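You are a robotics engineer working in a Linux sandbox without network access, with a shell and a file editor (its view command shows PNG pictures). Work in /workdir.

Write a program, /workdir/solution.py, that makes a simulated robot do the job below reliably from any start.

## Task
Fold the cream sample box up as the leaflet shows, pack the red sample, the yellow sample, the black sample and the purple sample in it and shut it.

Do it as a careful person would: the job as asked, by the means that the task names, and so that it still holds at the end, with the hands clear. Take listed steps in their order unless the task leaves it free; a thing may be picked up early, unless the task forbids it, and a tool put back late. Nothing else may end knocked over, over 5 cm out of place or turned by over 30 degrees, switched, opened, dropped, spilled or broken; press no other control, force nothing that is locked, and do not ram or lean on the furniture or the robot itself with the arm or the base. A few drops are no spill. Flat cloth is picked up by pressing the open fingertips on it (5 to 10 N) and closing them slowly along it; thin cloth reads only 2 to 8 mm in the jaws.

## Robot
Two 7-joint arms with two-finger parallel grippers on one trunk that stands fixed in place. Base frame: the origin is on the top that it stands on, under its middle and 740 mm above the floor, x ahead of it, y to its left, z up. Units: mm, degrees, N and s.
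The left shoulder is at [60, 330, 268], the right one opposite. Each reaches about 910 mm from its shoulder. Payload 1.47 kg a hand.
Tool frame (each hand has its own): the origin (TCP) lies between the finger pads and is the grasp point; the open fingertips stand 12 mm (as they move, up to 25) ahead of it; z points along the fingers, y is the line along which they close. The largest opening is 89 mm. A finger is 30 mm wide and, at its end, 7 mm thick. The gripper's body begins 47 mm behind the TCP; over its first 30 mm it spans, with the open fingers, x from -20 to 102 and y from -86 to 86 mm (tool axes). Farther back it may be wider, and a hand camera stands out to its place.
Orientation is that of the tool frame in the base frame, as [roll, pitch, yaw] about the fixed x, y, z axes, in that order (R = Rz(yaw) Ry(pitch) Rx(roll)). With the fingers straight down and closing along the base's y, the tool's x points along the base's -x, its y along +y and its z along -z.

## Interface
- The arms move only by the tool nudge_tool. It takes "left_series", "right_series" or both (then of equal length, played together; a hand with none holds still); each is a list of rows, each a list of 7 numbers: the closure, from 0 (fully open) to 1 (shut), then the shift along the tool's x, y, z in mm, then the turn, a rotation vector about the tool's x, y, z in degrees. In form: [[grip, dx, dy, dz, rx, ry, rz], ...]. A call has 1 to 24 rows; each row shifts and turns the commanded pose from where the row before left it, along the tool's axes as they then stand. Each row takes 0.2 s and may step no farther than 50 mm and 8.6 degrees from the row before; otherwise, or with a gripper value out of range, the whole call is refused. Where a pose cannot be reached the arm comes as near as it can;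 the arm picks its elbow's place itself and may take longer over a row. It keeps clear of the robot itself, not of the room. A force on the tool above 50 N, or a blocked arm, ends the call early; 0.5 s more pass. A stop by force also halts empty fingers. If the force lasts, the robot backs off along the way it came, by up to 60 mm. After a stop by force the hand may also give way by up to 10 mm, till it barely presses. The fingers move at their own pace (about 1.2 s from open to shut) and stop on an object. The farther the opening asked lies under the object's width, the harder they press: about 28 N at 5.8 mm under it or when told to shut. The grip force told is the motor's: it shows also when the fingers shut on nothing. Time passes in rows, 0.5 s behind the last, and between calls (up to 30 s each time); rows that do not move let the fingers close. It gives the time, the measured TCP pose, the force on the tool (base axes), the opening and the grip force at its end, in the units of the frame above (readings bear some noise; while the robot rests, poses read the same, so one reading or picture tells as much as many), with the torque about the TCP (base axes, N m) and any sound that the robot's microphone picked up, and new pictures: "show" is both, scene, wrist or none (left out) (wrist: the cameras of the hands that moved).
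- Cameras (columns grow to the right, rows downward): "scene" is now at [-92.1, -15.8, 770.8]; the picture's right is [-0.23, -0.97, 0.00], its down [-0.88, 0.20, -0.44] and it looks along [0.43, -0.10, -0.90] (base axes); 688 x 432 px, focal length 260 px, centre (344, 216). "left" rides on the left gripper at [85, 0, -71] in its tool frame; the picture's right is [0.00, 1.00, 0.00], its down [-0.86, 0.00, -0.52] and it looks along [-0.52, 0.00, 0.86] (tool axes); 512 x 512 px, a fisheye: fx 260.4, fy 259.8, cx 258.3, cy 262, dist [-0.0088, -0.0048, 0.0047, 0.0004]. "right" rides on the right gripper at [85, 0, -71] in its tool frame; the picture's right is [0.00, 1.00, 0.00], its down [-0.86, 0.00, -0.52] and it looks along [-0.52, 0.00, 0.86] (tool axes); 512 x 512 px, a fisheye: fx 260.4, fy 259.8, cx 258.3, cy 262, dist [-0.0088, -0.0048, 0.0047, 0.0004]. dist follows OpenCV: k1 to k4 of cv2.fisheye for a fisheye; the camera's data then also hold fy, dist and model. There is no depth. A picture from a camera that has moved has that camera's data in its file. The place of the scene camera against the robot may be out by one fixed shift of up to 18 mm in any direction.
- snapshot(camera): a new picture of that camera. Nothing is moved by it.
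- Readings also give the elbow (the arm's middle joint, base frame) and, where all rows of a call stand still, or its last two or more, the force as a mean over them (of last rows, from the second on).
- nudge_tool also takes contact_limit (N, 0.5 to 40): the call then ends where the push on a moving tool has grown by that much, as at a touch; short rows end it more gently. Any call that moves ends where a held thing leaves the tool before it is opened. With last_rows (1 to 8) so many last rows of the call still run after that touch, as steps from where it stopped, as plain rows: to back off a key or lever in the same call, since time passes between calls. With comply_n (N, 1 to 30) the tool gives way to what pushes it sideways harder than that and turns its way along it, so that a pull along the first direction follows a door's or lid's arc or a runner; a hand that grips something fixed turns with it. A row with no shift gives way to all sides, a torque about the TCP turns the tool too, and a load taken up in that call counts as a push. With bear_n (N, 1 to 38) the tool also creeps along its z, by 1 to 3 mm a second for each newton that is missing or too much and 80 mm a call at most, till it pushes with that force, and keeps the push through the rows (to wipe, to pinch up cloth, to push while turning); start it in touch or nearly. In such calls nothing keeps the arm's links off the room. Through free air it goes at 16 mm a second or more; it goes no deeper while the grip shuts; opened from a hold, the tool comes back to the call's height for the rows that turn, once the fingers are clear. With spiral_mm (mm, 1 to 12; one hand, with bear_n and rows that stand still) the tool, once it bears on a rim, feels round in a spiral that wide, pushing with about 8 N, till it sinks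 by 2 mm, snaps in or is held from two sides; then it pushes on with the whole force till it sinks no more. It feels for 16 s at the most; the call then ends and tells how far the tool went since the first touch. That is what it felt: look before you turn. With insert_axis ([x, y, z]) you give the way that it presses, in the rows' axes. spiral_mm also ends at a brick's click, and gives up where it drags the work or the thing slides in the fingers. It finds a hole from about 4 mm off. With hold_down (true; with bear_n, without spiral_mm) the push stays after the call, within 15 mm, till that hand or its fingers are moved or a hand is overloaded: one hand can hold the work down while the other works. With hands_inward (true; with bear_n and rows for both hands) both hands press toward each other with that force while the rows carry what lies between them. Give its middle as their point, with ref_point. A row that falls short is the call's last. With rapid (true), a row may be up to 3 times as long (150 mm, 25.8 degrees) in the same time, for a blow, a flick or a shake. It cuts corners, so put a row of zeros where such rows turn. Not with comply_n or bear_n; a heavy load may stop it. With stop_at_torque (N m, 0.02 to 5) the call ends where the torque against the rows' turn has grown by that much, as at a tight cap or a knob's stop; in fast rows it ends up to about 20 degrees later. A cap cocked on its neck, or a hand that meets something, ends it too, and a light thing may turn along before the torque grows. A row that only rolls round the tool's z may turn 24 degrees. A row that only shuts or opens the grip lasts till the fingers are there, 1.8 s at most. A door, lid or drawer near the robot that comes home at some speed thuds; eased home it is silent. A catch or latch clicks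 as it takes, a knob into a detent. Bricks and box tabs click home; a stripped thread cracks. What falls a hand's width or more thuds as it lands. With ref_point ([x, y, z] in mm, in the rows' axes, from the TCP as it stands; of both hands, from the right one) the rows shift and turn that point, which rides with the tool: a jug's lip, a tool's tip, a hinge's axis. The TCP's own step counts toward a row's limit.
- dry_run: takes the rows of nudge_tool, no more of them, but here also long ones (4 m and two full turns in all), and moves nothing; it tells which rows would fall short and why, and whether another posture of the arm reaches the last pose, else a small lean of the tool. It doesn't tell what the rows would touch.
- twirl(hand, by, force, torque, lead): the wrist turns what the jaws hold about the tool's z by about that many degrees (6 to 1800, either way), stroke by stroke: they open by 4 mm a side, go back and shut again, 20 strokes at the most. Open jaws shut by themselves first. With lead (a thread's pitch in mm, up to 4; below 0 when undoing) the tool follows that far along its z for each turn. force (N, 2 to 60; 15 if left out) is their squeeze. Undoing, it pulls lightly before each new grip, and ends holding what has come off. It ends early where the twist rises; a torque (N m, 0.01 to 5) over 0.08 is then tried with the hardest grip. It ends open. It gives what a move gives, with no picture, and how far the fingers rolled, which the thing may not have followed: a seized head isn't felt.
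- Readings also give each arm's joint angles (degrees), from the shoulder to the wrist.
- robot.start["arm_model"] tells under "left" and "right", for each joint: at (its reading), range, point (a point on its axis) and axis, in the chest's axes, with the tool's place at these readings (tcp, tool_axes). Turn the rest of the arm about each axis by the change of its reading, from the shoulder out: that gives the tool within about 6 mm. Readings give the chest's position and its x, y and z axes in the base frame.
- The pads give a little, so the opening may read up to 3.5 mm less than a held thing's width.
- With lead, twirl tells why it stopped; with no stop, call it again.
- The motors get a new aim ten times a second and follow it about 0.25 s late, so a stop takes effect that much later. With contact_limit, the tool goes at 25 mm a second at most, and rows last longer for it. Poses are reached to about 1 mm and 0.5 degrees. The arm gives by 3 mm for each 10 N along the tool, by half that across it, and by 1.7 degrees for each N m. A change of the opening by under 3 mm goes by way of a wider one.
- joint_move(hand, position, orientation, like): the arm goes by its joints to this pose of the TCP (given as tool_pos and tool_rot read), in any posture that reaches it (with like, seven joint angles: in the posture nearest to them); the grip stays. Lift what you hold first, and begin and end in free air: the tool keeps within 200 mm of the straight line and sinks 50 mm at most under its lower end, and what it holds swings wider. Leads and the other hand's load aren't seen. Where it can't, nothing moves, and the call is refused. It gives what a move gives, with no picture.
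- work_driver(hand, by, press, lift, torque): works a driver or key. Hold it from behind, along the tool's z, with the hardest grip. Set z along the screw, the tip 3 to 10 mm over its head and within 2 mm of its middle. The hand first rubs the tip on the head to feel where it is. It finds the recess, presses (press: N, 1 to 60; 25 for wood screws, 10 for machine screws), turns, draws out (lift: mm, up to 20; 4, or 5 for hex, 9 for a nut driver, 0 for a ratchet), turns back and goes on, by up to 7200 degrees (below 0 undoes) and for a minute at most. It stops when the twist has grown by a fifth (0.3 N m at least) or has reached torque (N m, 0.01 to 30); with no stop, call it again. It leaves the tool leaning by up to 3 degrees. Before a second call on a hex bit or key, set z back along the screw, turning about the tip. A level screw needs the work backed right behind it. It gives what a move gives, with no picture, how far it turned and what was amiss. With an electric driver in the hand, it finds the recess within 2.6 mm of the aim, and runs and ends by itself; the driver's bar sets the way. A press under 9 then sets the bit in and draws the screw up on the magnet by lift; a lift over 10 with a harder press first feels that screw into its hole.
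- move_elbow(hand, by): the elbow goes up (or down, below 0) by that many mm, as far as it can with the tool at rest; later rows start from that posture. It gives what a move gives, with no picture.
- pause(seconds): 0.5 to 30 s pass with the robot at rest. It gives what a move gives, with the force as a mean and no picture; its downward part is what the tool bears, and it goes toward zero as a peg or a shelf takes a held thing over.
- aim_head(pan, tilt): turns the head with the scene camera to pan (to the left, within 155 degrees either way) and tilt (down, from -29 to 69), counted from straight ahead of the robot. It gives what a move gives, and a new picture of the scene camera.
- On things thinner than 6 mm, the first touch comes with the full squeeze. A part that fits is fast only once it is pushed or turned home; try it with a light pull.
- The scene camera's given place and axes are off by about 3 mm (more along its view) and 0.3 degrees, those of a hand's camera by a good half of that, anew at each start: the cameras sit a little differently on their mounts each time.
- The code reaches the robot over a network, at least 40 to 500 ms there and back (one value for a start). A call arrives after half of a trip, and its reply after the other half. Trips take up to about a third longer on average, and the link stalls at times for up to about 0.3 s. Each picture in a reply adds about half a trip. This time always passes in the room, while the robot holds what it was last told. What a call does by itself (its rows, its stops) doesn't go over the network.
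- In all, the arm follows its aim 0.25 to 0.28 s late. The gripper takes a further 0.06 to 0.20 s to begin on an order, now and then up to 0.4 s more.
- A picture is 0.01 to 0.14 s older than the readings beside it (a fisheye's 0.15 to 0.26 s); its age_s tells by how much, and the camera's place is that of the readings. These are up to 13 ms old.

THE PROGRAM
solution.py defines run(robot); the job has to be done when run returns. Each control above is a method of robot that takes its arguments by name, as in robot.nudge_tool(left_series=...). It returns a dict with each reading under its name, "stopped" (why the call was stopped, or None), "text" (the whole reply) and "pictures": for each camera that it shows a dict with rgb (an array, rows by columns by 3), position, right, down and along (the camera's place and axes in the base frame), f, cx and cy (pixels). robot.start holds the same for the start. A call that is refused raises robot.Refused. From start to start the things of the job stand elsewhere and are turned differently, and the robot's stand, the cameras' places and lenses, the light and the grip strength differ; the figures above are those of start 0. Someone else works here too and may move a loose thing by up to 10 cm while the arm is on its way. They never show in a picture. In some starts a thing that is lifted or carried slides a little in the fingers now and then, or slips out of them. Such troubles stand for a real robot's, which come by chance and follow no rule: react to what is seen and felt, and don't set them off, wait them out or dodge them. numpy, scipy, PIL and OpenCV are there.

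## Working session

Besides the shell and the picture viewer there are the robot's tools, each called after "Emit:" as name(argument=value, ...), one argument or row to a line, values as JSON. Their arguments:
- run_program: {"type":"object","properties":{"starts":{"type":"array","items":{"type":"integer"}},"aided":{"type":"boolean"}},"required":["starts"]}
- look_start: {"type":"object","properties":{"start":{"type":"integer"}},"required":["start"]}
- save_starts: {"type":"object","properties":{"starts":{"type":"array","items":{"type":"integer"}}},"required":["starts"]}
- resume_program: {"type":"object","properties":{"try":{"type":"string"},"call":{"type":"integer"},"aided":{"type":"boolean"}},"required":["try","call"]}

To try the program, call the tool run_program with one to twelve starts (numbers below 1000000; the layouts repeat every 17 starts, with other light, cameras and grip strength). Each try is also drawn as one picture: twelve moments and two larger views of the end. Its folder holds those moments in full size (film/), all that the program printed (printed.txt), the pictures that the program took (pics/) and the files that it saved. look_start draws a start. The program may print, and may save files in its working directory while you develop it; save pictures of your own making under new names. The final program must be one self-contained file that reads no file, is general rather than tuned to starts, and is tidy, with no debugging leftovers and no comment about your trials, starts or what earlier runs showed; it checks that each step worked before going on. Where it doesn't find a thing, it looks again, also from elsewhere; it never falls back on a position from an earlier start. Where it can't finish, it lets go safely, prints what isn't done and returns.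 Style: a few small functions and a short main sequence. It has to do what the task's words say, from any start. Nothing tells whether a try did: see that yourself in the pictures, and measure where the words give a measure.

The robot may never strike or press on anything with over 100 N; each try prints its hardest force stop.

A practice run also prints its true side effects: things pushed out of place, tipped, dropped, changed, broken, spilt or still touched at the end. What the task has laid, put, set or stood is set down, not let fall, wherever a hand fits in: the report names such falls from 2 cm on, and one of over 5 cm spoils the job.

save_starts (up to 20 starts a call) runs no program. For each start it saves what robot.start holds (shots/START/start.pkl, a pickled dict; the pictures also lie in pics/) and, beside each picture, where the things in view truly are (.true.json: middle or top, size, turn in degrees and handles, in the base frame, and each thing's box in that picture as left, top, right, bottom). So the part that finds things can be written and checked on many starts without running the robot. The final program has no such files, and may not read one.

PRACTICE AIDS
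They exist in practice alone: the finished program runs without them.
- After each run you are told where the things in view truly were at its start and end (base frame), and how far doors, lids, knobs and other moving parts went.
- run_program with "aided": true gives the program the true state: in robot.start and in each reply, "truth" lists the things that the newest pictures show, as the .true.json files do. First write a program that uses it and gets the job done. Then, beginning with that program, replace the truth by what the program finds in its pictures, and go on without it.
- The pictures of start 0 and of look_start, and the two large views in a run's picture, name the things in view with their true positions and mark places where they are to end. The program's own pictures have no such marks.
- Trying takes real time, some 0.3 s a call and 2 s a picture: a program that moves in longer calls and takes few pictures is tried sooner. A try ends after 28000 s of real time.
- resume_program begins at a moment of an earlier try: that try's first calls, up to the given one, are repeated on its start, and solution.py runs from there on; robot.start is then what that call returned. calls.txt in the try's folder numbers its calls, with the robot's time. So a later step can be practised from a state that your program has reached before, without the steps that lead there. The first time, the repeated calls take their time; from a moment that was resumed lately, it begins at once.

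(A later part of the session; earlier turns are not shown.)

View /tmp/m0.png

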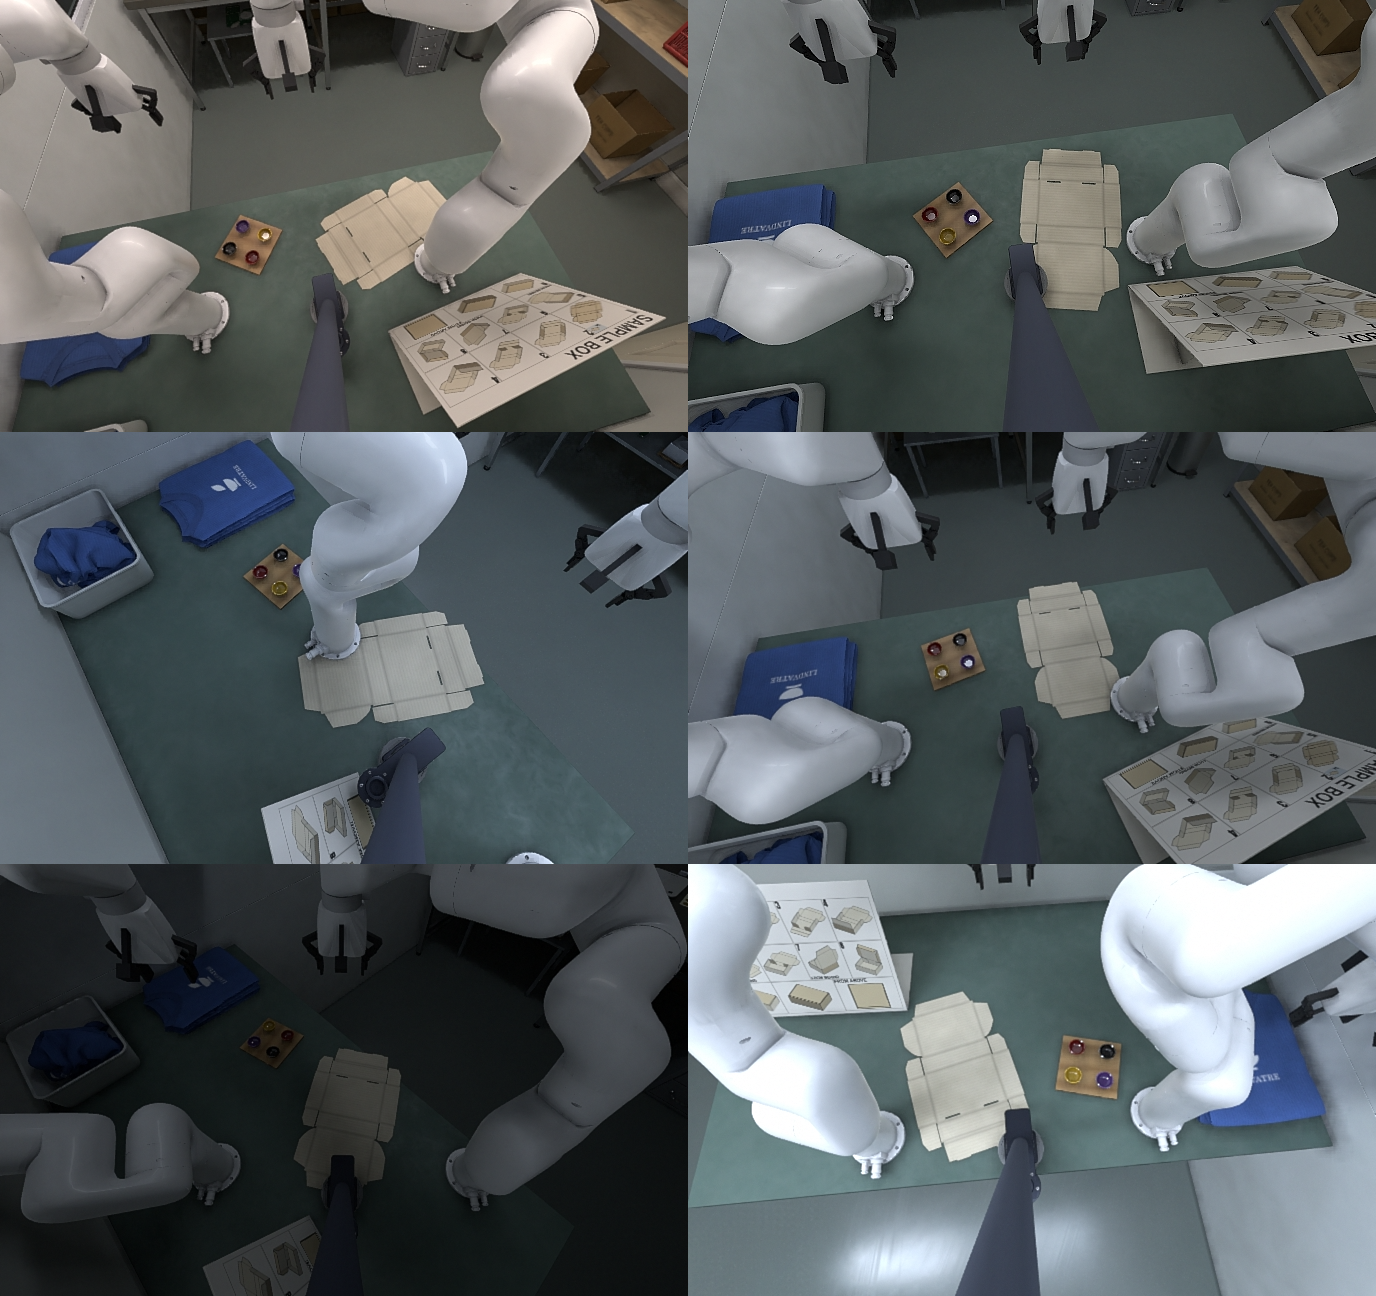

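View /tmp/m1.png

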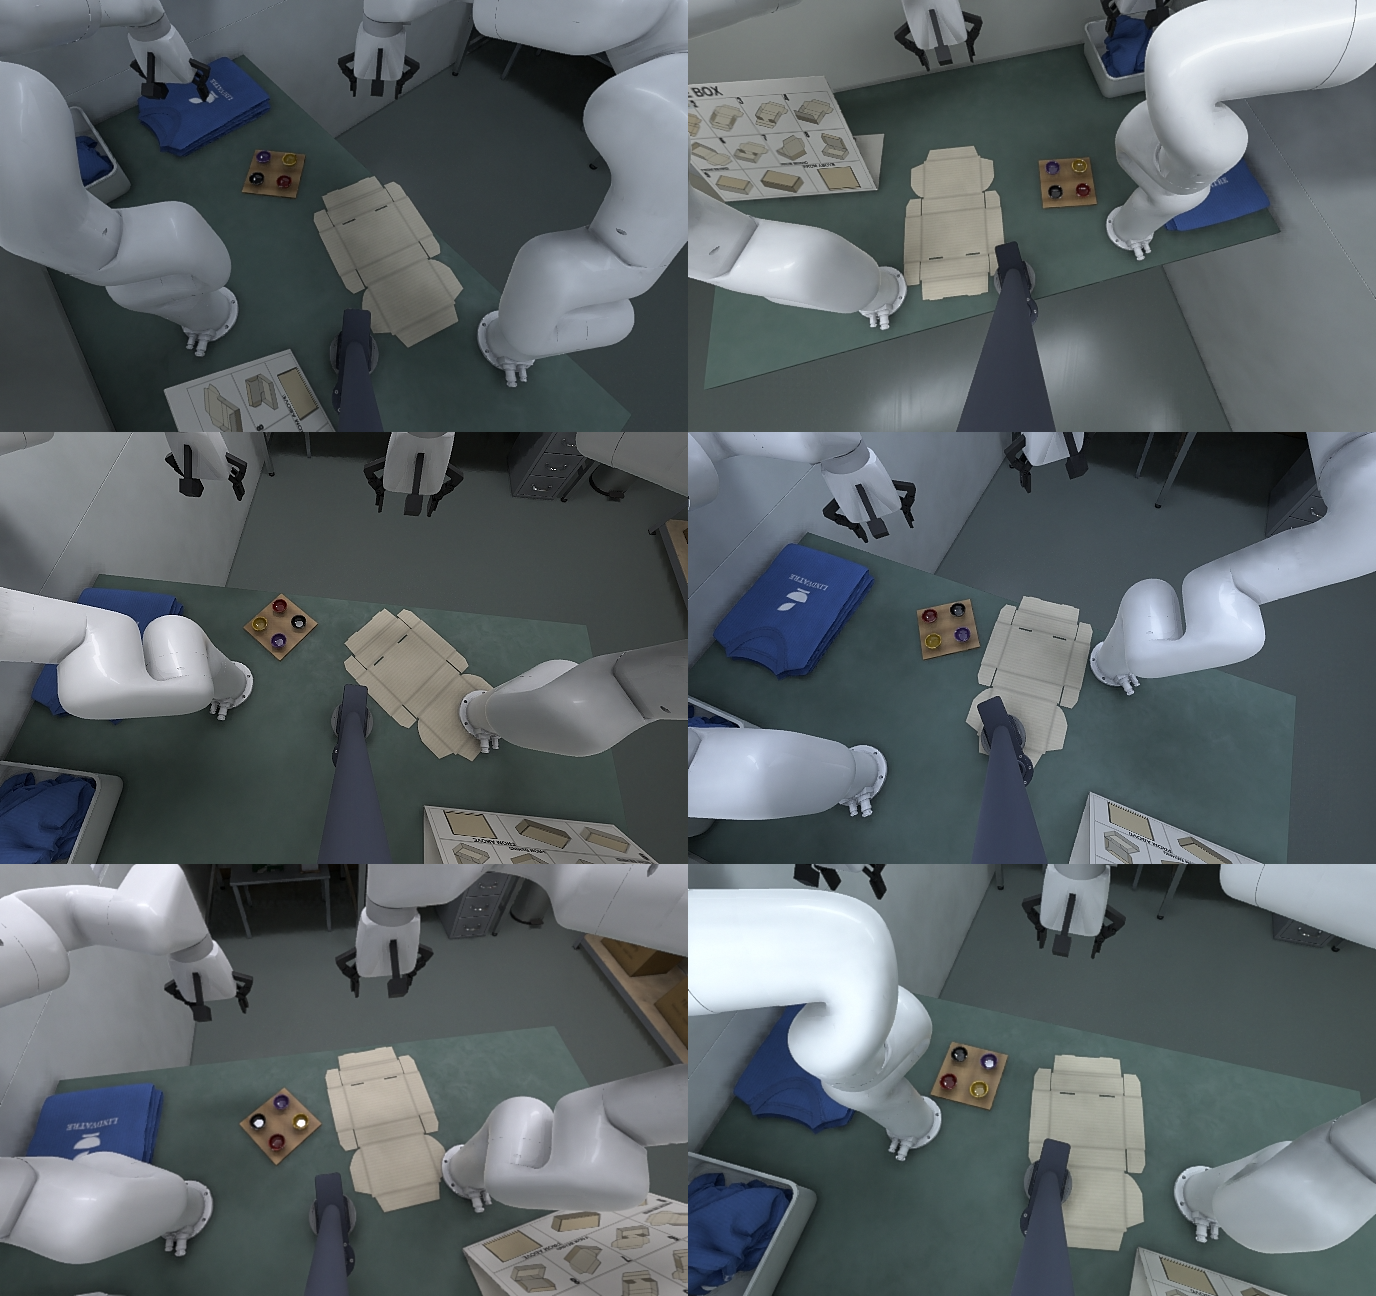

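View /tmp/m2.png

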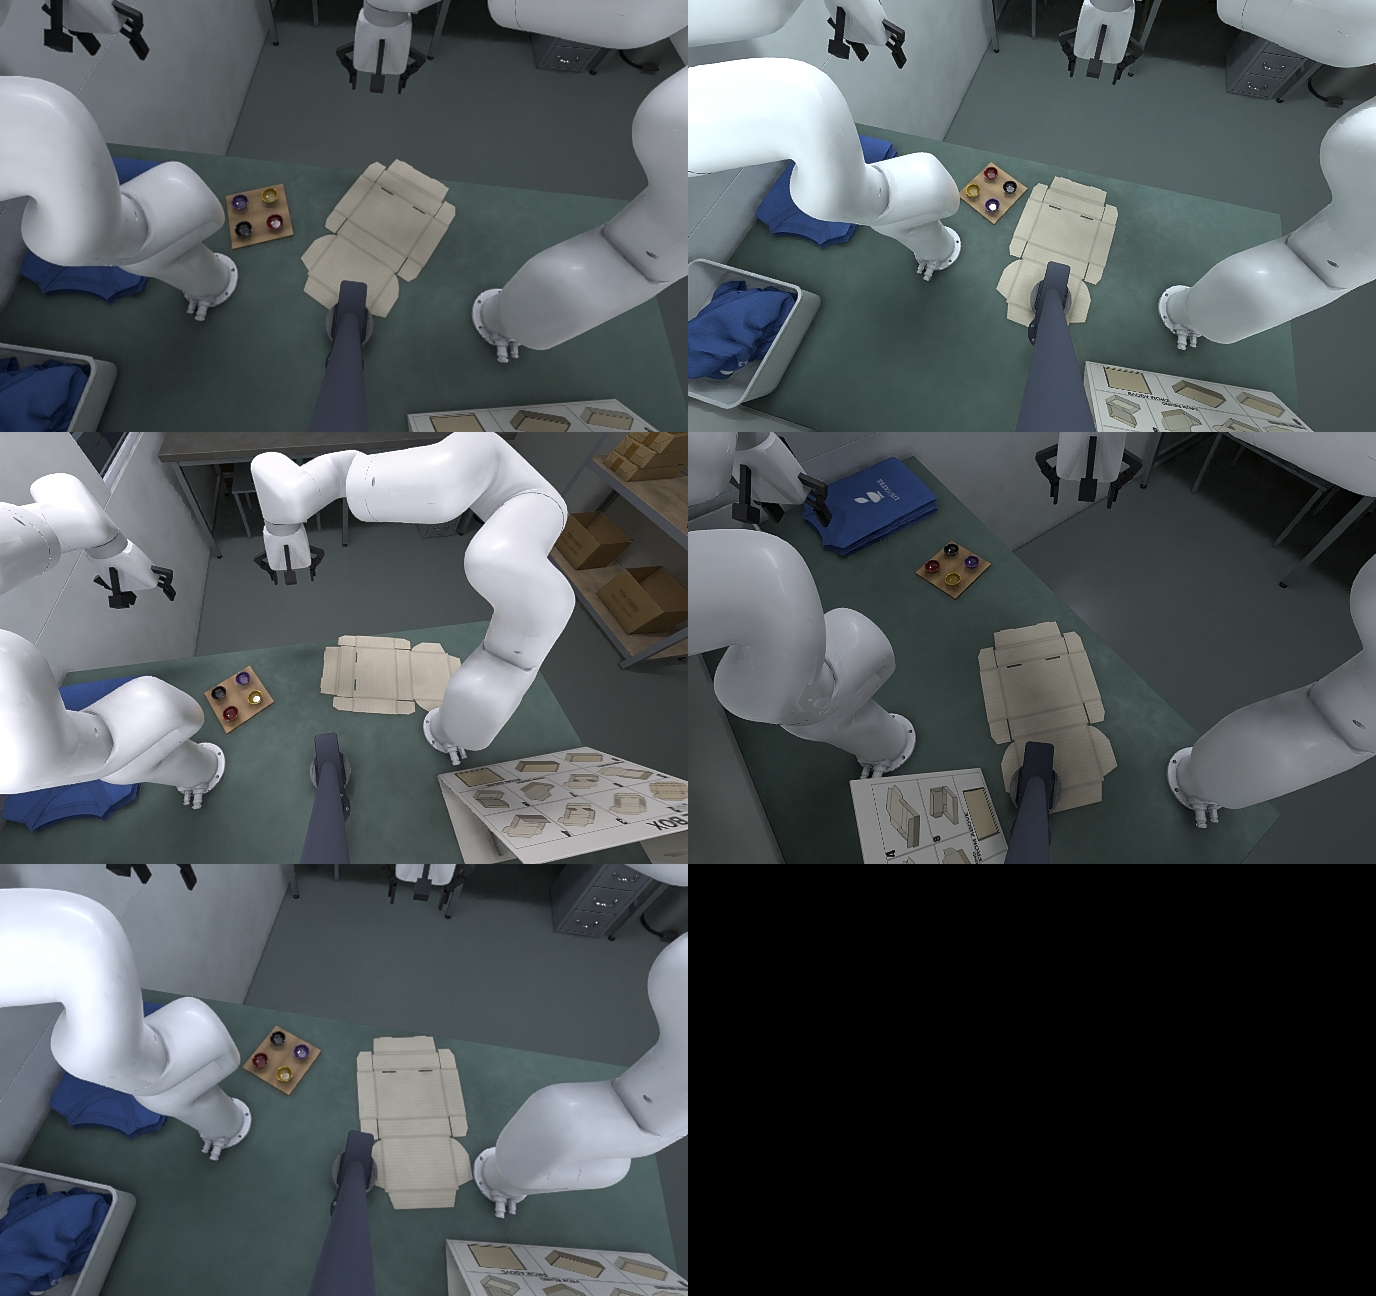

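```bash
mkdir -p /workdir/dev && cd /workdir/dev && cat > lib0.py <<'EOF'
import numpy as np, cv2, time
from scipy.spatial.transform import Rotation as Rot

def rpy2R(rpy): return Rot.from_euler('xyz', rpy, degrees=True).as_matrix()
def R2rpy(R): return Rot.from_matrix(R).as_euler('xyz', degrees=True).tolist()
def unit(v):
    v=np.asarray(v,float); return v/np.linalg.norm(v)
def frame(z,x):
    z=unit(z); x=unit(np.asarray(x,float)-z*np.dot(x,z)); return np.column_stack([x,np.cross(z,x),z])
def project(cam,P):
    P=np.atleast_2d(np.asarray(P,float))-np.asarray(cam['position'])
    x,y,z=P@np.asarray(cam['right']),P@np.asarray(cam['down']),P@np.asarray(cam['along'])
    if cam.get('model')=='fisheye':
        r=np.hypot(x,y); th=np.arctan2(r,z); k=cam['dist']
        d=th*(1+k[0]*th**2+k[1]*th**4+k[2]*th**6+k[3]*th**8)/np.maximum(r,1e-9)
        return np.column_stack([cam['cx']+cam['f']*x*d,cam['cy']+cam['fy']*y*d])
    return np.column_stack([cam['cx']+cam['f']*x/z,cam['cy']+cam['f']*y/z])
def rays(cam,uv):
    uv=np.atleast_2d(np.asarray(uv,float))
    a=(uv[:,0]-cam['cx'])/cam['f']; b=(uv[:,1]-cam['cy'])/cam.get('fy',cam['f'])
    if cam.get('model')=='fisheye':
        d=np.hypot(a,b); th=d.copy(); k=cam['dist']
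        for _ in range(6): th=d/(1+k[0]*th**2+k[1]*th**4+k[2]*th**6+k[3]*th**8)
        s=np.sin(th)/np.maximum(d,1e-9); v=np.column_stack([a*s,b*s,np.cos(th)])
    else: v=np.column_stack([a,b,np.ones_like(a)])
    v=v@np.array([cam['right'],cam['down'],cam['along']])
    return v/np.linalg.norm(v,axis=1)[:,None]
def on_plane(cam,uv,z=0):
    v=rays(cam,uv); p=np.asarray(cam['position'],float)
    return p+v*((z-p[2])/v[:,2])[:,None]
EOF
python3 -c "
from lib0 import *
import pickle
for s,pts in [(7,[(190,190),(0,199),(195,135)]),(5,[(220,147),(60,152),(224,90)]),(0,[(388,330),(520,274),(440,412)])]:
    d=pickle.load(open(f'../shots/{s}/start.pkl','rb'))
    print(on_plane(d['pictures']['scene'],pts).round())
"

```

```text
[[364. 322.   0.]
 [475. 851.   0.]
 [552. 292.   0.]]
[[405. 292.   0.]
 [427. 726.   0.]
 [599. 289.   0.]]
[[ -89. -139.    0.]
 [ -32. -567.    0.]
 [-291. -207.    0.]]
```

```bash
cd /workdir/dev && cat > t1.py <<'EOF'
def run(robot):
    print(robot.aim_head(pan=45,tilt=45)['text'])
    for p,zd in [((330,420,360),(0.3,0.2,-1)),((380,560,330),(0.3,-0.05,-1)),((400,680,330),(0.3,-0.05,-1)),((340,450,220),(0.3,-0.05,-1)),((350,620,220),(0.3,-0.05,-1))]:
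        R=frame(zd,(-1,0.2,0))
        try:
            r=robot.joint_move(hand='left',position=list(p),orientation=R2rpy(R))
            print(r['text'])
            r=robot.snapshot(camera='left')
            print(r.keys())
        except robot.Refused as e: print('refused',e)
EOF
cat lib0.py t1.py > ../solution.py
```

```text
(no output)
```

Emit:
run_program(
  starts=[7],
  aided=true,
)

```text
start 7: the program ran to its end; ended at 18 s after 11 calls; force stops 0; side effects: none; picture: runs/002_start7/film.png
truly, at the start (base frame, mm): cream sample box middle [163.0, 130.0, 2.0], turned -98.0 degrees; red sample middle [189.0, -238.0, 18.0], turned -11.0 degrees; cream sample box inside top [165.0, 130.0, 3.0], turned -98.0 degrees; yellow sample middle [264.0, -252.0, 18.0], turned -11.0 degrees; black sample middle [203.0, -163.0, 18.0], turned -11.0 degrees; purple sample middle [278.0, -177.0, 18.0], turned -11.0 degrees; blue work t-shirt middle [592.0, -533.0, 48.0], its own corners (two of the hem, then the upper outer ends) [[498.0, -541.0, 8.0], [602.0, -513.0, 6.0], [512.0, -662.0, 16.0], [523.0, -473.0, 5.0]], the middle of its top edge [703.0, -565.0, 8.0], 12% lying open; cream sample box lid flap middle [413.0, 94.0, 2.0], turned to 0.0 degrees (shut 90.0, open 0.0); cream sample box right lid wing middle [324.0, 8.0, 2.0], turned to 0.0 degrees (shut 90.0, open 0.0); cream sample box lid middle [335.0, 106.0, 2.0], turned to -0.0 degrees (shut 90.0, open 0.0); white laundry tub middle [600.0, -555.0, 45.0], turned -90.0 degrees; cream sample box left lid wing middle [351.0, 203.0, 2.0], turned to 0.0 degrees (shut 90.0, open 0.0); cream sample box right back ear middle [236.0, 10.0, 2.0], turned to 0.0 degrees (shut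 90.0, open 0.0); cream sample box back wall middle [252.0, 118.0, 2.0], turned to -0.0 degrees (shut 90.0, open 0.0); cream sample box left back ear middle [266.0, 225.0, 2.0], turned to 0.0 degrees (shut 90.0, open 0.0); folded blue work t-shirt middle [189.0, -564.0, 29.0], turned -89.0 degrees
truly, at the end (base frame, mm): cream sample box middle [163.0, 130.0, 2.0], turned -98.0 degrees; red sample middle [189.0, -238.0, 18.0], turned -11.0 degrees; cream sample box inside top [165.0, 130.0, 3.0], turned -98.0 degrees; yellow sample middle [264.0, -252.0, 18.0], turned -11.0 degrees; black sample middle [203.0, -163.0, 18.0], turned -11.0 degrees; purple sample middle [278.0, -177.0, 18.0], turned -11.0 degrees; sample box leaflet middle [478.0, 509.0, 133.0], turned -100.0 degrees; blue work t-shirt middle [592.0, -533.0, 48.0], its own corners (two of the hem, then the upper outer ends) [[498.0, -541.0, 8.0], [602.0, -513.0, 6.0], [512.0, -662.0, 16.0], [523.0, -473.0, 5.0]], the middle of its top edge [703.0, -565.0, 8.0], 12% lying open; white laundry tub middle [600.0, -555.0, 45.0], turned -90.0 degrees; folded blue work t-shirt middle [189.0, -564.0, 29.0], turned -89.0 degrees; sample board middle [234.0, -207.0, 4.0], turned -11.0 degrees; folded blue work t-shirt middle [206.0, -559.0, 9.0], turned -91.0 degrees
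truly, parts that move: cream sample box lid flap turns from 90 (shut) to 0 (open) degrees: 0 at the start, 0 to 0 on the way, 0 at the end; cream sample box right lid wing turns from 90 (shut) to 0 (open) degrees: 0 at the start, 0 to 0 on the way, 0 at the end; cream sample box lid turns from 90 (shut) to 0 (open) degrees: -0 at the start, -0 to -0 on the way, -0 at the end; cream sample box left lid wing turns from 90 (shut) to 0 (open) degrees: 0 at the start, 0 to 0 on the way, 0 at the end; cream sample box right back ear turns from 90 (shut) to 0 (open) degrees: 0 at the start, 0 to 0 on the way, 0 at the end; cream sample box back wall turns from 90 (shut) to 0 (open) degrees: -0 at the start, -0 to -0 on the way, -0 at the end; cream sample box left back ear turns from 90 (shut) to 0 (open) degrees: 0 at the start, 0 to 0 on the way, 0 at the end; cream sample box left side turns from 90 (shut) to 0 (open) degrees: 0 at the start, 0 to 0 on the way, 0 at the end
sition: [-0.0, -0.1, 268.1]
chest axes: [[1.0, 0.0, 0.0], [0.0, 1.0, 0.0], [0.0, 0.0, 1.0]]
head pan, tilt: [45.0, 45.0]
dict_keys(['stopped', 'text', 'taken', 'truth', 'pictures'])
time: 13.1
left_tool_pos: [400.4, 680.8, 329.8]
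left_tool_rot: [179.5, 17.1, 168.6]
left_force: [0.1, -0.7, 0.2]
left_moment: [-0.01, 0.0, -0.02]
left_finger_gap: 89.0
left_finger_force: 0.1
left_joint angles: [-94.0, -6.8, 39.0, 109.0, 21.0, 70.0, 107.7]
left_elbow: [93.8, 339.8, 564.7]
right_tool_pos: [465.3, -402.3, 268.1]
right_tool_rot: [180.0, 0.1, -180.0]
right_force: [-0.1, 0.2, 0.1]
right_moment: [-0.02, 0.01, -0.02]
right_finger_gap: 88.7
right_finger_force: 0.0
right_joint angles: [-68.4, -21.2, 51.2, 122.9, 17.3, 71.5, 155.2]
right_elbow: [69.1, -244.9, 551.1]
chest position: [-0.0, -0.1, 268.1]
chest axes: [[1.0, 0.0, 0.0], [0.0, 1.0, 0.0], [0.0, 0.0, 1.0]]
head pan, tilt: [45.0, 45.0]
dict_keys(['stopped', 'text', 'taken', 'truth', 'pictures'])
time: 15.4
left_tool_pos: [339.4, 449.9, 219.8]
left_tool_rot: [179.3, 16.9, 168.7]
left_force: [0.2, 1.1, 0.6]
left_moment: [0.01, 0.02, -0.03]
left_finger_gap: 89.0
left_finger_force: 0.1
left_joint angles: [-52.5, -47.9, 20.1, 158.3, 31.7, 59.3, 117.1]
left_elbow: [-38.6, 171.6, 501.7]
right_tool_pos: [465.1, -402.8, 268.1]
right_tool_rot: [180.0, 0.1, -180.0]
right_force: [0.6, -0.6, 0.6]
right_moment: [0.01, 0.02, 0.03]
right_finger_gap: 88.7
right_finger_force: 0.0
right_joint angles: [-68.4, -21.2, 51.2, 122.9, 17.3, 71.5, 155.1]
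right_elbow: [69.1, -244.9, 551.1]
chest position: [-0.0, -0.1, 268.1]
chest axes: [[1.0, 0.0001, 0.0], [-0.0001, 1.0, 0.0], [0.0, 0.0, 1.0]]
head pan, tilt: [45.0, 45.0]
dict_keys(['stopped', 'text', 'taken', 'truth', 'pictures'])
time: 17.5
left_tool_pos: [349.5, 621.4, 220.0]
left_tool_rot: [179.6, 17.2, 168.7]
left_force: [-0.2, -0.2, 0.3]
left_moment: [0.01, 0.0, 0.01]
left_finger_gap: 89.0
left_finger_force: 0.1
left_joint angles: [-58.8, -16.5, 6.4, 138.1, 21.8, 52.2, 103.6]
left_elbow: [46.4, 299.5, 564.0]
right_tool_pos: [465.3, -402.4, 268.1]
right_tool_rot: [-179.9, 0.1, -180.0]
right_force: [0.1, -0.3, -0.6]
right_moment: [-0.01, 0.0, 0.0]
right_finger_gap: 88.7
right_finger_force: 0.0
right_joint angles: [-68.4, -21.2, 51.2, 122.9, 17.3, 71.5, 155.2]
right_elbow: [69.1, -244.9, 551.1]
chest position: [-0.0, -0.1, 268.1]
chest axes: [[1.0, 0.0001, 0.0], [-0.0001, 1.0, 0.0], [0.0, 0.0, 1.0]]
head pan, tilt: [45.0, 45.0]
dict_keys(['stopped', 'text', 'taken', 'truth', 'pictures'])
```

```bash
cd /workdir; ls -R runs/002_start7 | head -60; cat runs/002_start7/calls.txt | cut -c1-200
```

```text
runs/002_start7:
calls.txt
film
film.png
pics
printed.txt
solution.py

runs/002_start7/film:
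00_0s.png
01_0s.png
02_2s.png
03_2s.png
04_2s.png
05_11s.png
06_11s.png
07_17s.png
08_17s.png
09_17s.png
10_18s.png
11_18s.png

runs/002_start7/pics:
000_left.json
000_left.png
000_right.json
000_right.png
000_scene.json
000_scene.png
001_scene.json
001_scene.png
003_left.json
003_left.png
006_left.json
006_left.png
008_left.json
008_left.png
010_left.json
010_left.png
013_left.json
013_left.png
1 1.9 s aim_head
2 4.5 s joint_move
3 4.8 s snapshot
4 10.9 s joint_move
5 11.1 s snapshot
6 13.1 s joint_move
7 13.4 s snapshot
8 15.4 s joint_move
9 15.7 s snapshot
10 17.5 s joint_move
11 17.8 s snapshot
```

View /workdir/runs/002_start7/film.png

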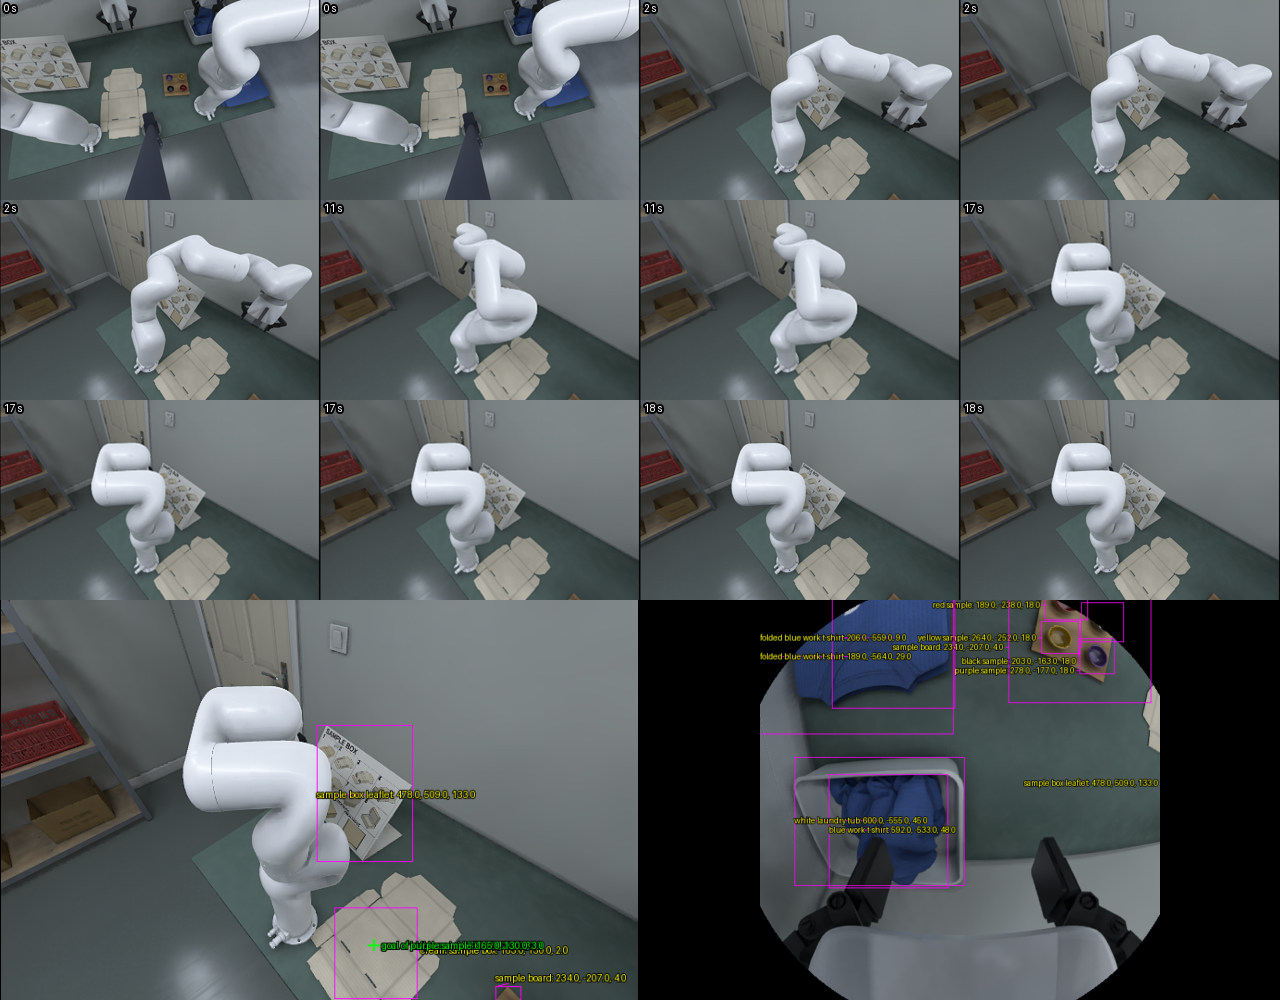

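```bash
cd /workdir; python3 -c "
from PIL import Image
import glob
fs=sorted(glob.glob('runs/002_start7/pics/0*_left.png'))[1:]
W=Image.new('RGB',(512*3,1024))
for i,f in enumerate(fs): W.paste(Image.open(f).rotate(180),((i%3)*512,(i//3)*512))
W.save('/tmp/a.png')"
```

```text
(no output)
```

View /tmp/a.png

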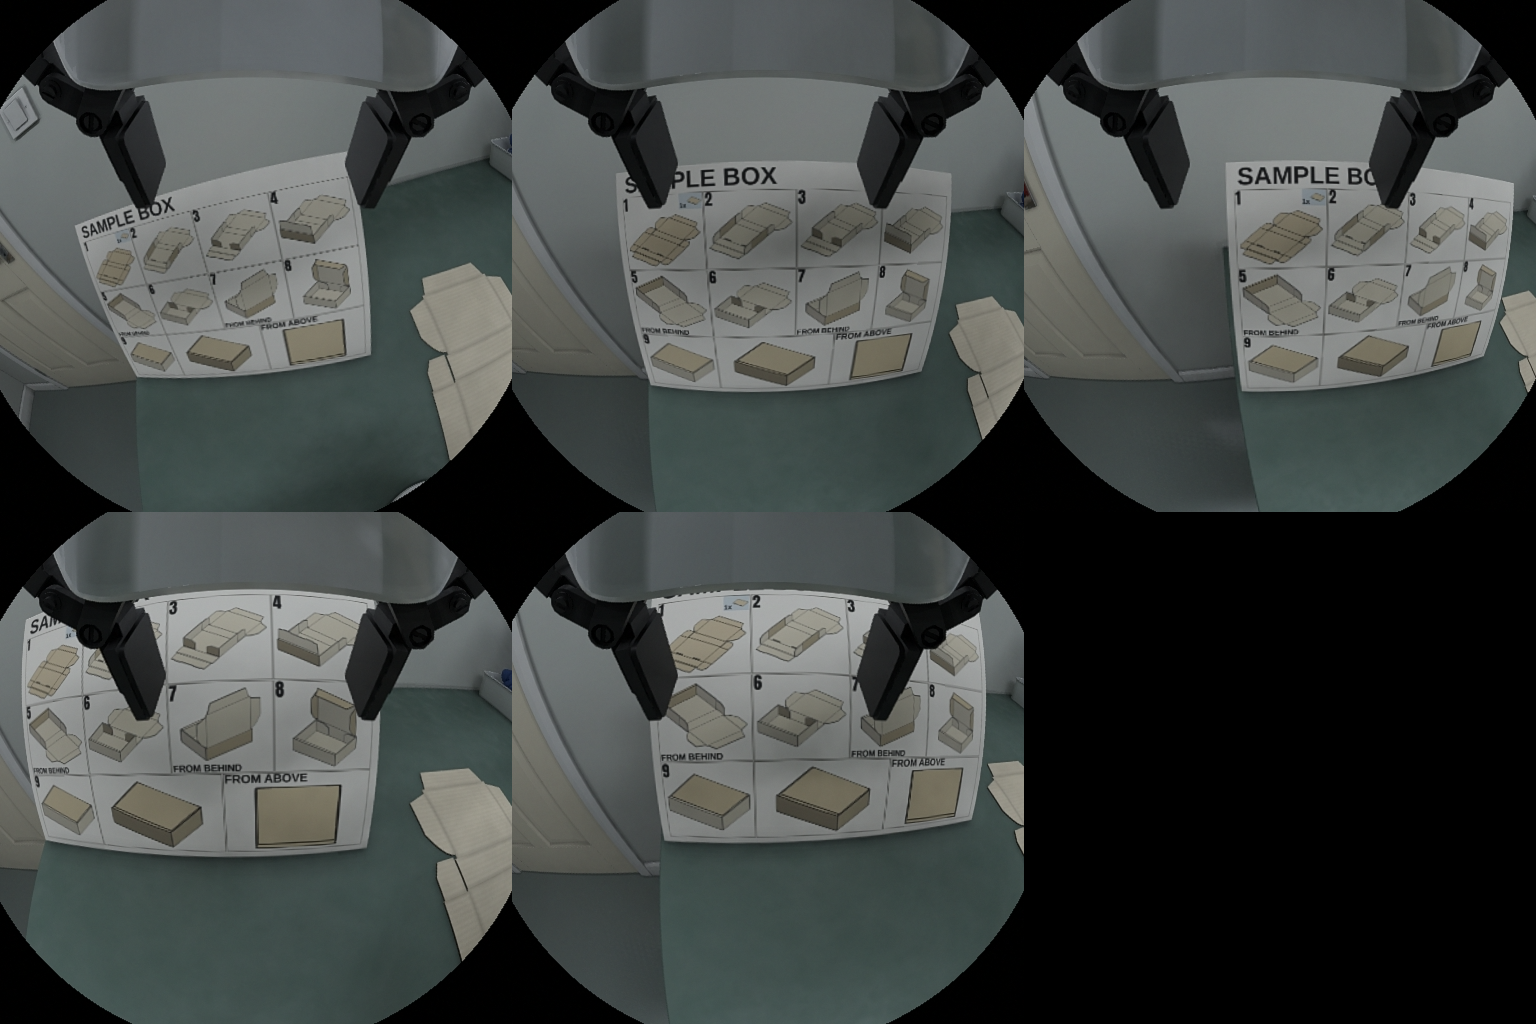

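```bash
cd /workdir/dev; cat > util.py <<'EOF'
from lib0 import *
import json,glob
from PIL import Image
def load(path):
    c=json.load(open(path.replace('.png','.json'))); c={k:(np.array(v) if isinstance(v,list) else v) for k,v in c.items()}
    c['rgb']=np.array(Image.open(path).convert('RGB')); return c
def tri(obs):
    A=np.zeros((3,3));b=np.zeros(3)
    for cam,uv in obs:
        v=rays(cam,uv)[0];M=np.eye(3)-np.outer(v,v);A+=M;b+=M@cam['position']
    return np.linalg.solve(A,b)
def ortho(cam,o,ex,ey,w,h,s=1.0):
    u,v=np.meshgrid(np.arange(int(w*s))/s,np.arange(int(h*s))/s)
    P=np.asarray(o)+u.reshape(-1,1)*ex+v.reshape(-1,1)*ey
    uv=project(cam,P).astype(np.float32).reshape(u.shape+(2,))
    return cv2.remap(cam['rgb'],uv[...,0],uv[...,1],cv2.INTER_CUBIC)
def sheet(ims,cols,out):
    ims=[Image.fromarray(i) if isinstance(i,np.ndarray) else (Image.open(i) if isinstance(i,str) else i) for i in ims]
    w=max(i.width for i in ims);h=max(i.height for i in ims)
    W=Image.new('RGB',(w*cols,h*((len(ims)+cols-1)//cols)))
    for k,i in enumerate(ims): W.paste(i,((k%cols)*w,(k//cols)*h))
    W.save(out)
EOF
python3 -c "
from util import *
fs=sorted(glob.glob('../runs/002_start7/pics/0*_left.png'))[1:]
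c=[load(f) for f in fs]
f=lambda x,y:(511-x,511-y)
print(tri([(c[0],f(77,225)),(c[1],f(617-512,174)),(c[2],f(1226-1024,163))]))
print(tri([(c[0],f(348,153)),(c[1],f(951-512,173)),(c[2],f(1513-1024,183))]))
print(tri([(c[0],f(137,376)),(c[1],f(651-512,386)),(c[2],f(1242-1024,391))]))
print(tri([(c[0],f(370,354)),(c[1],f(922-512,372)),(c[2],f(1498-1024,351))]))
"

```

```text
[570.90216107 703.78872746 262.5661433 ]
[491.13844281 293.50201598 265.08209329]
[417.33908455 729.8960416    6.47295826]
[333.5117242  334.47818594  48.79105322]
```

```bash
cd /workdir/dev && cat > t1.py <<'EOF'
def run(robot):
    TL=np.array([571,704,263.]);TR=np.array([491,294,263.]);BL=np.array([417,730,6.])
    ex=unit(TR-TL);ey=unit(BL-TL);n=unit(np.cross(ex,ey))
    if n[2]>0:n=-n
    Rc=np.array([[0,1,0],[-0.856,0,-0.517],[-0.517,0,0.856]]).T
    for v in (70,165,240):
      for u in (60,160,260,360):
        c=TL+ex*u+ey*v-n*140+ey*-15
        W=np.column_stack([-ex,np.cross(n,-ex),n])
        R=W@np.linalg.inv(Rc); R=frame(R[:,2],R[:,0])
        p=c-R@np.array([85,0,-71])
        try:
            r=robot.joint_move(hand='left',position=p.tolist(),orientation=R2rpy(R),like=[-58.8, -16.5, 6.4, 138.1, 21.8, 52.2, 103.6])
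            r=robot.snapshot(camera='left')
        except robot.Refused as e: print('refused',e)
EOF
cat lib0.py t1.py > ../solution.py
```

```text
(no output)
```

Emit:
resume_program(
  try="002_start7",
  call=7,
)

```text
start 7: the program ran to its end; ended at 40 s after 24 calls; force stops 0; side effects: none; picture: runs/003_start7/film.png
truly, at the start (base frame, mm): cream sample box middle [163.0, 130.0, 2.0], turned -98.0 degrees; red sample middle [189.0, -238.0, 18.0], turned -11.0 degrees; cream sample box inside top [165.0, 130.0, 3.0], turned -98.0 degrees; yellow sample middle [264.0, -252.0, 18.0], turned -11.0 degrees; black sample middle [203.0, -163.0, 18.0], turned -11.0 degrees; purple sample middle [278.0, -177.0, 18.0], turned -11.0 degrees; blue work t-shirt middle [592.0, -533.0, 48.0], its own corners (two of the hem, then the upper outer ends) [[498.0, -541.0, 8.0], [602.0, -513.0, 6.0], [512.0, -662.0, 16.0], [523.0, -473.0, 5.0]], the middle of its top edge [703.0, -565.0, 8.0], 12% lying open; cream sample box lid flap middle [413.0, 94.0, 2.0], turned to 0.0 degrees (shut 90.0, open 0.0); cream sample box right lid wing middle [324.0, 8.0, 2.0], turned to 0.0 degrees (shut 90.0, open 0.0); cream sample box lid middle [335.0, 106.0, 2.0], turned to -0.0 degrees (shut 90.0, open 0.0); white laundry tub middle [600.0, -555.0, 45.0], turned -90.0 degrees; cream sample box left lid wing middle [351.0, 203.0, 2.0], turned to 0.0 degrees (shut 90.0, open 0.0); cream sample box right back ear middle [236.0, 10.0, 2.0], turned to 0.0 degrees (shut 90.0, open 0.0); cream sample box back wall middle [252.0, 118.0, 2.0], turned to -0.0 degrees (shut 90.0, open 0.0); cream sample box left back ear middle [266.0, 225.0, 2.0], turned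 to 0.0 degrees (shut 90.0, open 0.0); folded blue work t-shirt middle [189.0, -564.0, 29.0], turned -89.0 degrees
truly, at the end (base frame, mm): cream sample box middle [163.0, 130.0, 2.0], turned -98.0 degrees; red sample middle [189.0, -238.0, 18.0], turned -11.0 degrees; cream sample box inside top [165.0, 130.0, 3.0], turned -98.0 degrees; yellow sample middle [264.0, -252.0, 18.0], turned -11.0 degrees; black sample middle [203.0, -163.0, 18.0], turned -11.0 degrees; purple sample middle [278.0, -177.0, 18.0], turned -11.0 degrees; sample box leaflet middle [489.0, 512.0, 133.0], turned -99.0 degrees; cream sample box left lid wing middle [351.0, 203.0, 2.0], turned to 0.0 degrees (shut 90.0, open 0.0); cream sample box left back ear middle [266.0, 225.0, 2.0], turned to 0.0 degrees (shut 90.0, open 0.0); cream sample box left side middle [179.0, 238.0, 2.0], turned to 0.0 degrees (shut 90.0, open 0.0); blue work t-shirt middle [592.0, -533.0, 48.0], its own corners (two of the hem, then the upper outer ends) [[498.0, -541.0, 8.0], [602.0, -513.0, 6.0], [512.0, -662.0, 16.0], [523.0, -473.0, 5.0]], the middle of its top edge [703.0, -565.0, 8.0], 12% lying open; cream sample box lid middle [335.0, 106.0, 2.0], turned to -0.0 degrees (shut 90.0, open 0.0); cream sample box lid flap middle [413.0, 94.0, 2.0], turned to 0.0 degrees (shut 90.0, open 0.0); cream sample box back wall middle [252.0, 118.0, 2.0], turned to -0.0 degrees (shut 90.0, open 0.0); white laundry tub middle [600.0, -555.0, 45.0], turned -90.0 degrees; cream sample box left front ear middle [88.0, 251.0, 2.0], turned to -0.0 degrees (shut 90.0, open 0.0)
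truly, parts that move: cream sample box lid flap turns from 90 (shut) to 0 (open) degrees: 0 at the start, 0 to 0 on the way, 0 at the end; cream sample box right lid wing turns from 90 (shut) to 0 (open) degrees: 0 at the start, 0 to 0 on the way, 0 at the end; cream sample box lid turns from 90 (shut) to 0 (open) degrees: -0 at the start, -0 to -0 on the way, -0 at the end; cream sample box left lid wing turns from 90 (shut) to 0 (open) degrees: 0 at the start, 0 to 0 on the way, 0 at the end; cream sample box right back ear turns from 90 (shut) to 0 (open) degrees: 0 at the start, 0 to 0 on the way, 0 at the end; cream sample box back wall turns from 90 (shut) to 0 (open) degrees: -0 at the start, -0 to -0 on the way, -0 at the end; cream sample box left back ear turns from 90 (shut) to 0 (open) degrees: 0 at the start, 0 to 0 on the way, 0 at the end; cream sample box left side turns from 90 (shut) to 0 (open) degrees: 0 at the start, 0 to 0 on the way, 0 at the end
```

```bash
cd /workdir/dev; python3 -c "
from util import *
fs=sorted(glob.glob('../runs/003_start7/pics/0*_left.png'))
print(fs)
ims=[cv2.convertScaleAbs(load(f)['rgb'][::-1,::-1],alpha=1.6) for f in fs[-12:]]
sheet([i[130:430,60:450] for i in ims],4,'/tmp/a.png')
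"

```

```text
['../runs/003_start7/pics/009_left.png', '../runs/003_start7/pics/011_left.png', '../runs/003_start7/pics/014_left.png', '../runs/003_start7/pics/016_left.png', '../runs/003_start7/pics/018_left.png', '../runs/003_start7/pics/021_left.png', '../runs/003_start7/pics/023_left.png', '../runs/003_start7/pics/025_left.png', '../runs/003_start7/pics/028_left.png', '../runs/003_start7/pics/030_left.png', '../runs/003_start7/pics/033_left.png', '../runs/003_start7/pics/035_left.png', '../runs/003_start7/pics/037_left.png']
```

View /tmp/a.png

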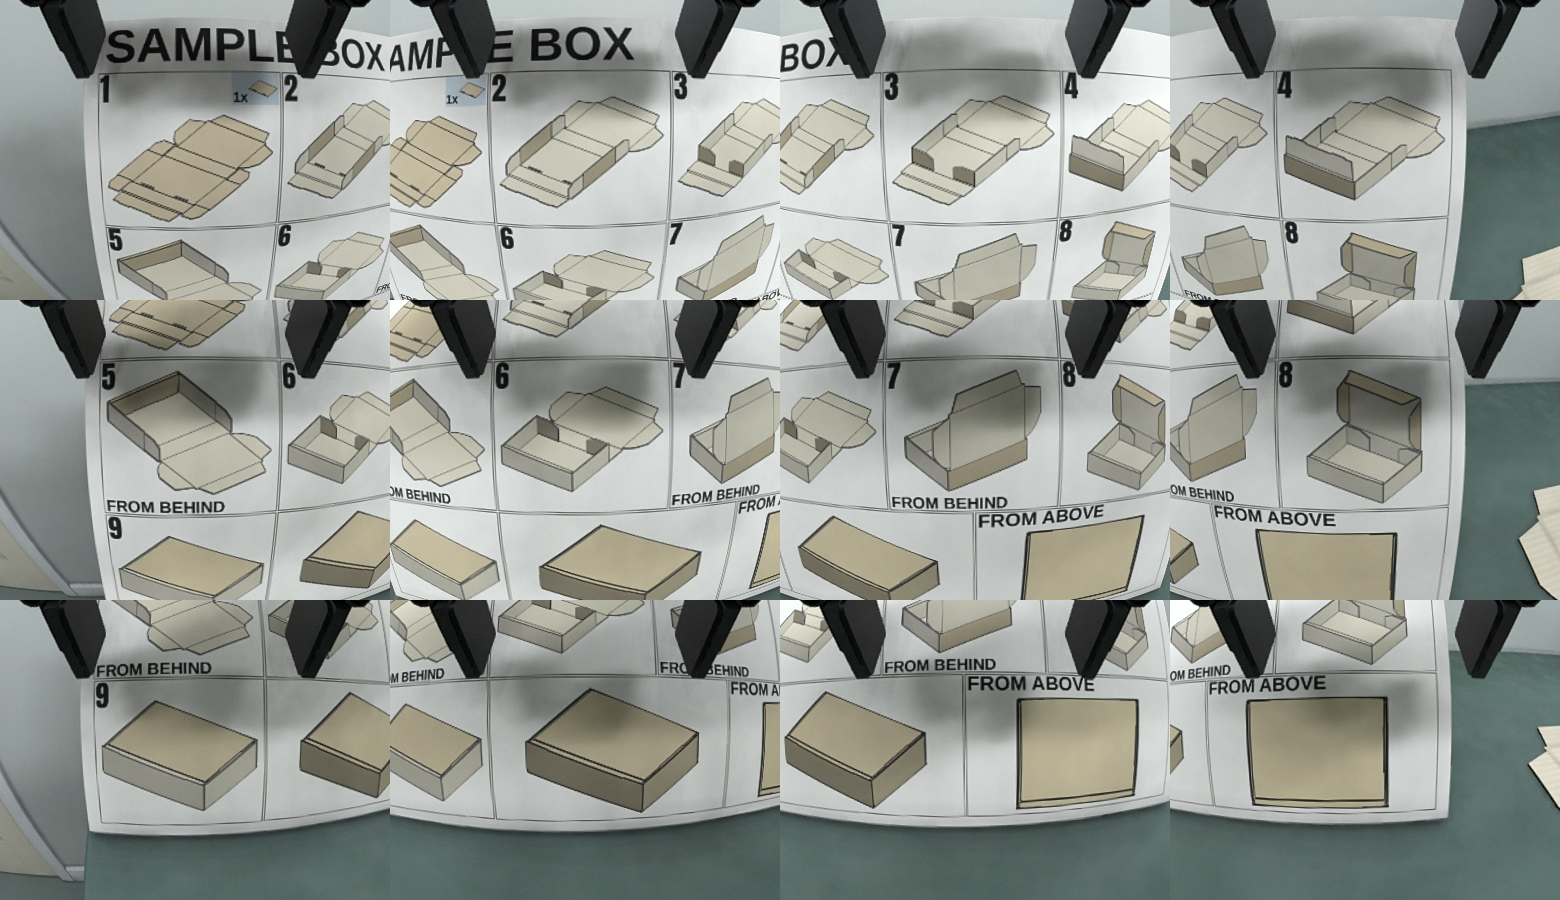

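```bash
cd /workdir/dev; python3 -c "
from util import *
fs=sorted(glob.glob('../runs/003_start7/pics/0*_left.png'))[-12:]
ims=[cv2.convertScaleAbs(load(f)['rgb'][::-1,::-1],alpha=1.6)[130:430,60:450] for f in fs]
ims=[cv2.resize(i[65:225,95:285],None,fx=2.7,fy=2.7,interpolation=cv2.INTER_CUBIC) for i in ims]
sheet([ims[k] for k in (0,1,2,3,4,5,6,7,8,9,11)],3,'/tmp/a.png')
"

```

```text
(no output)
```

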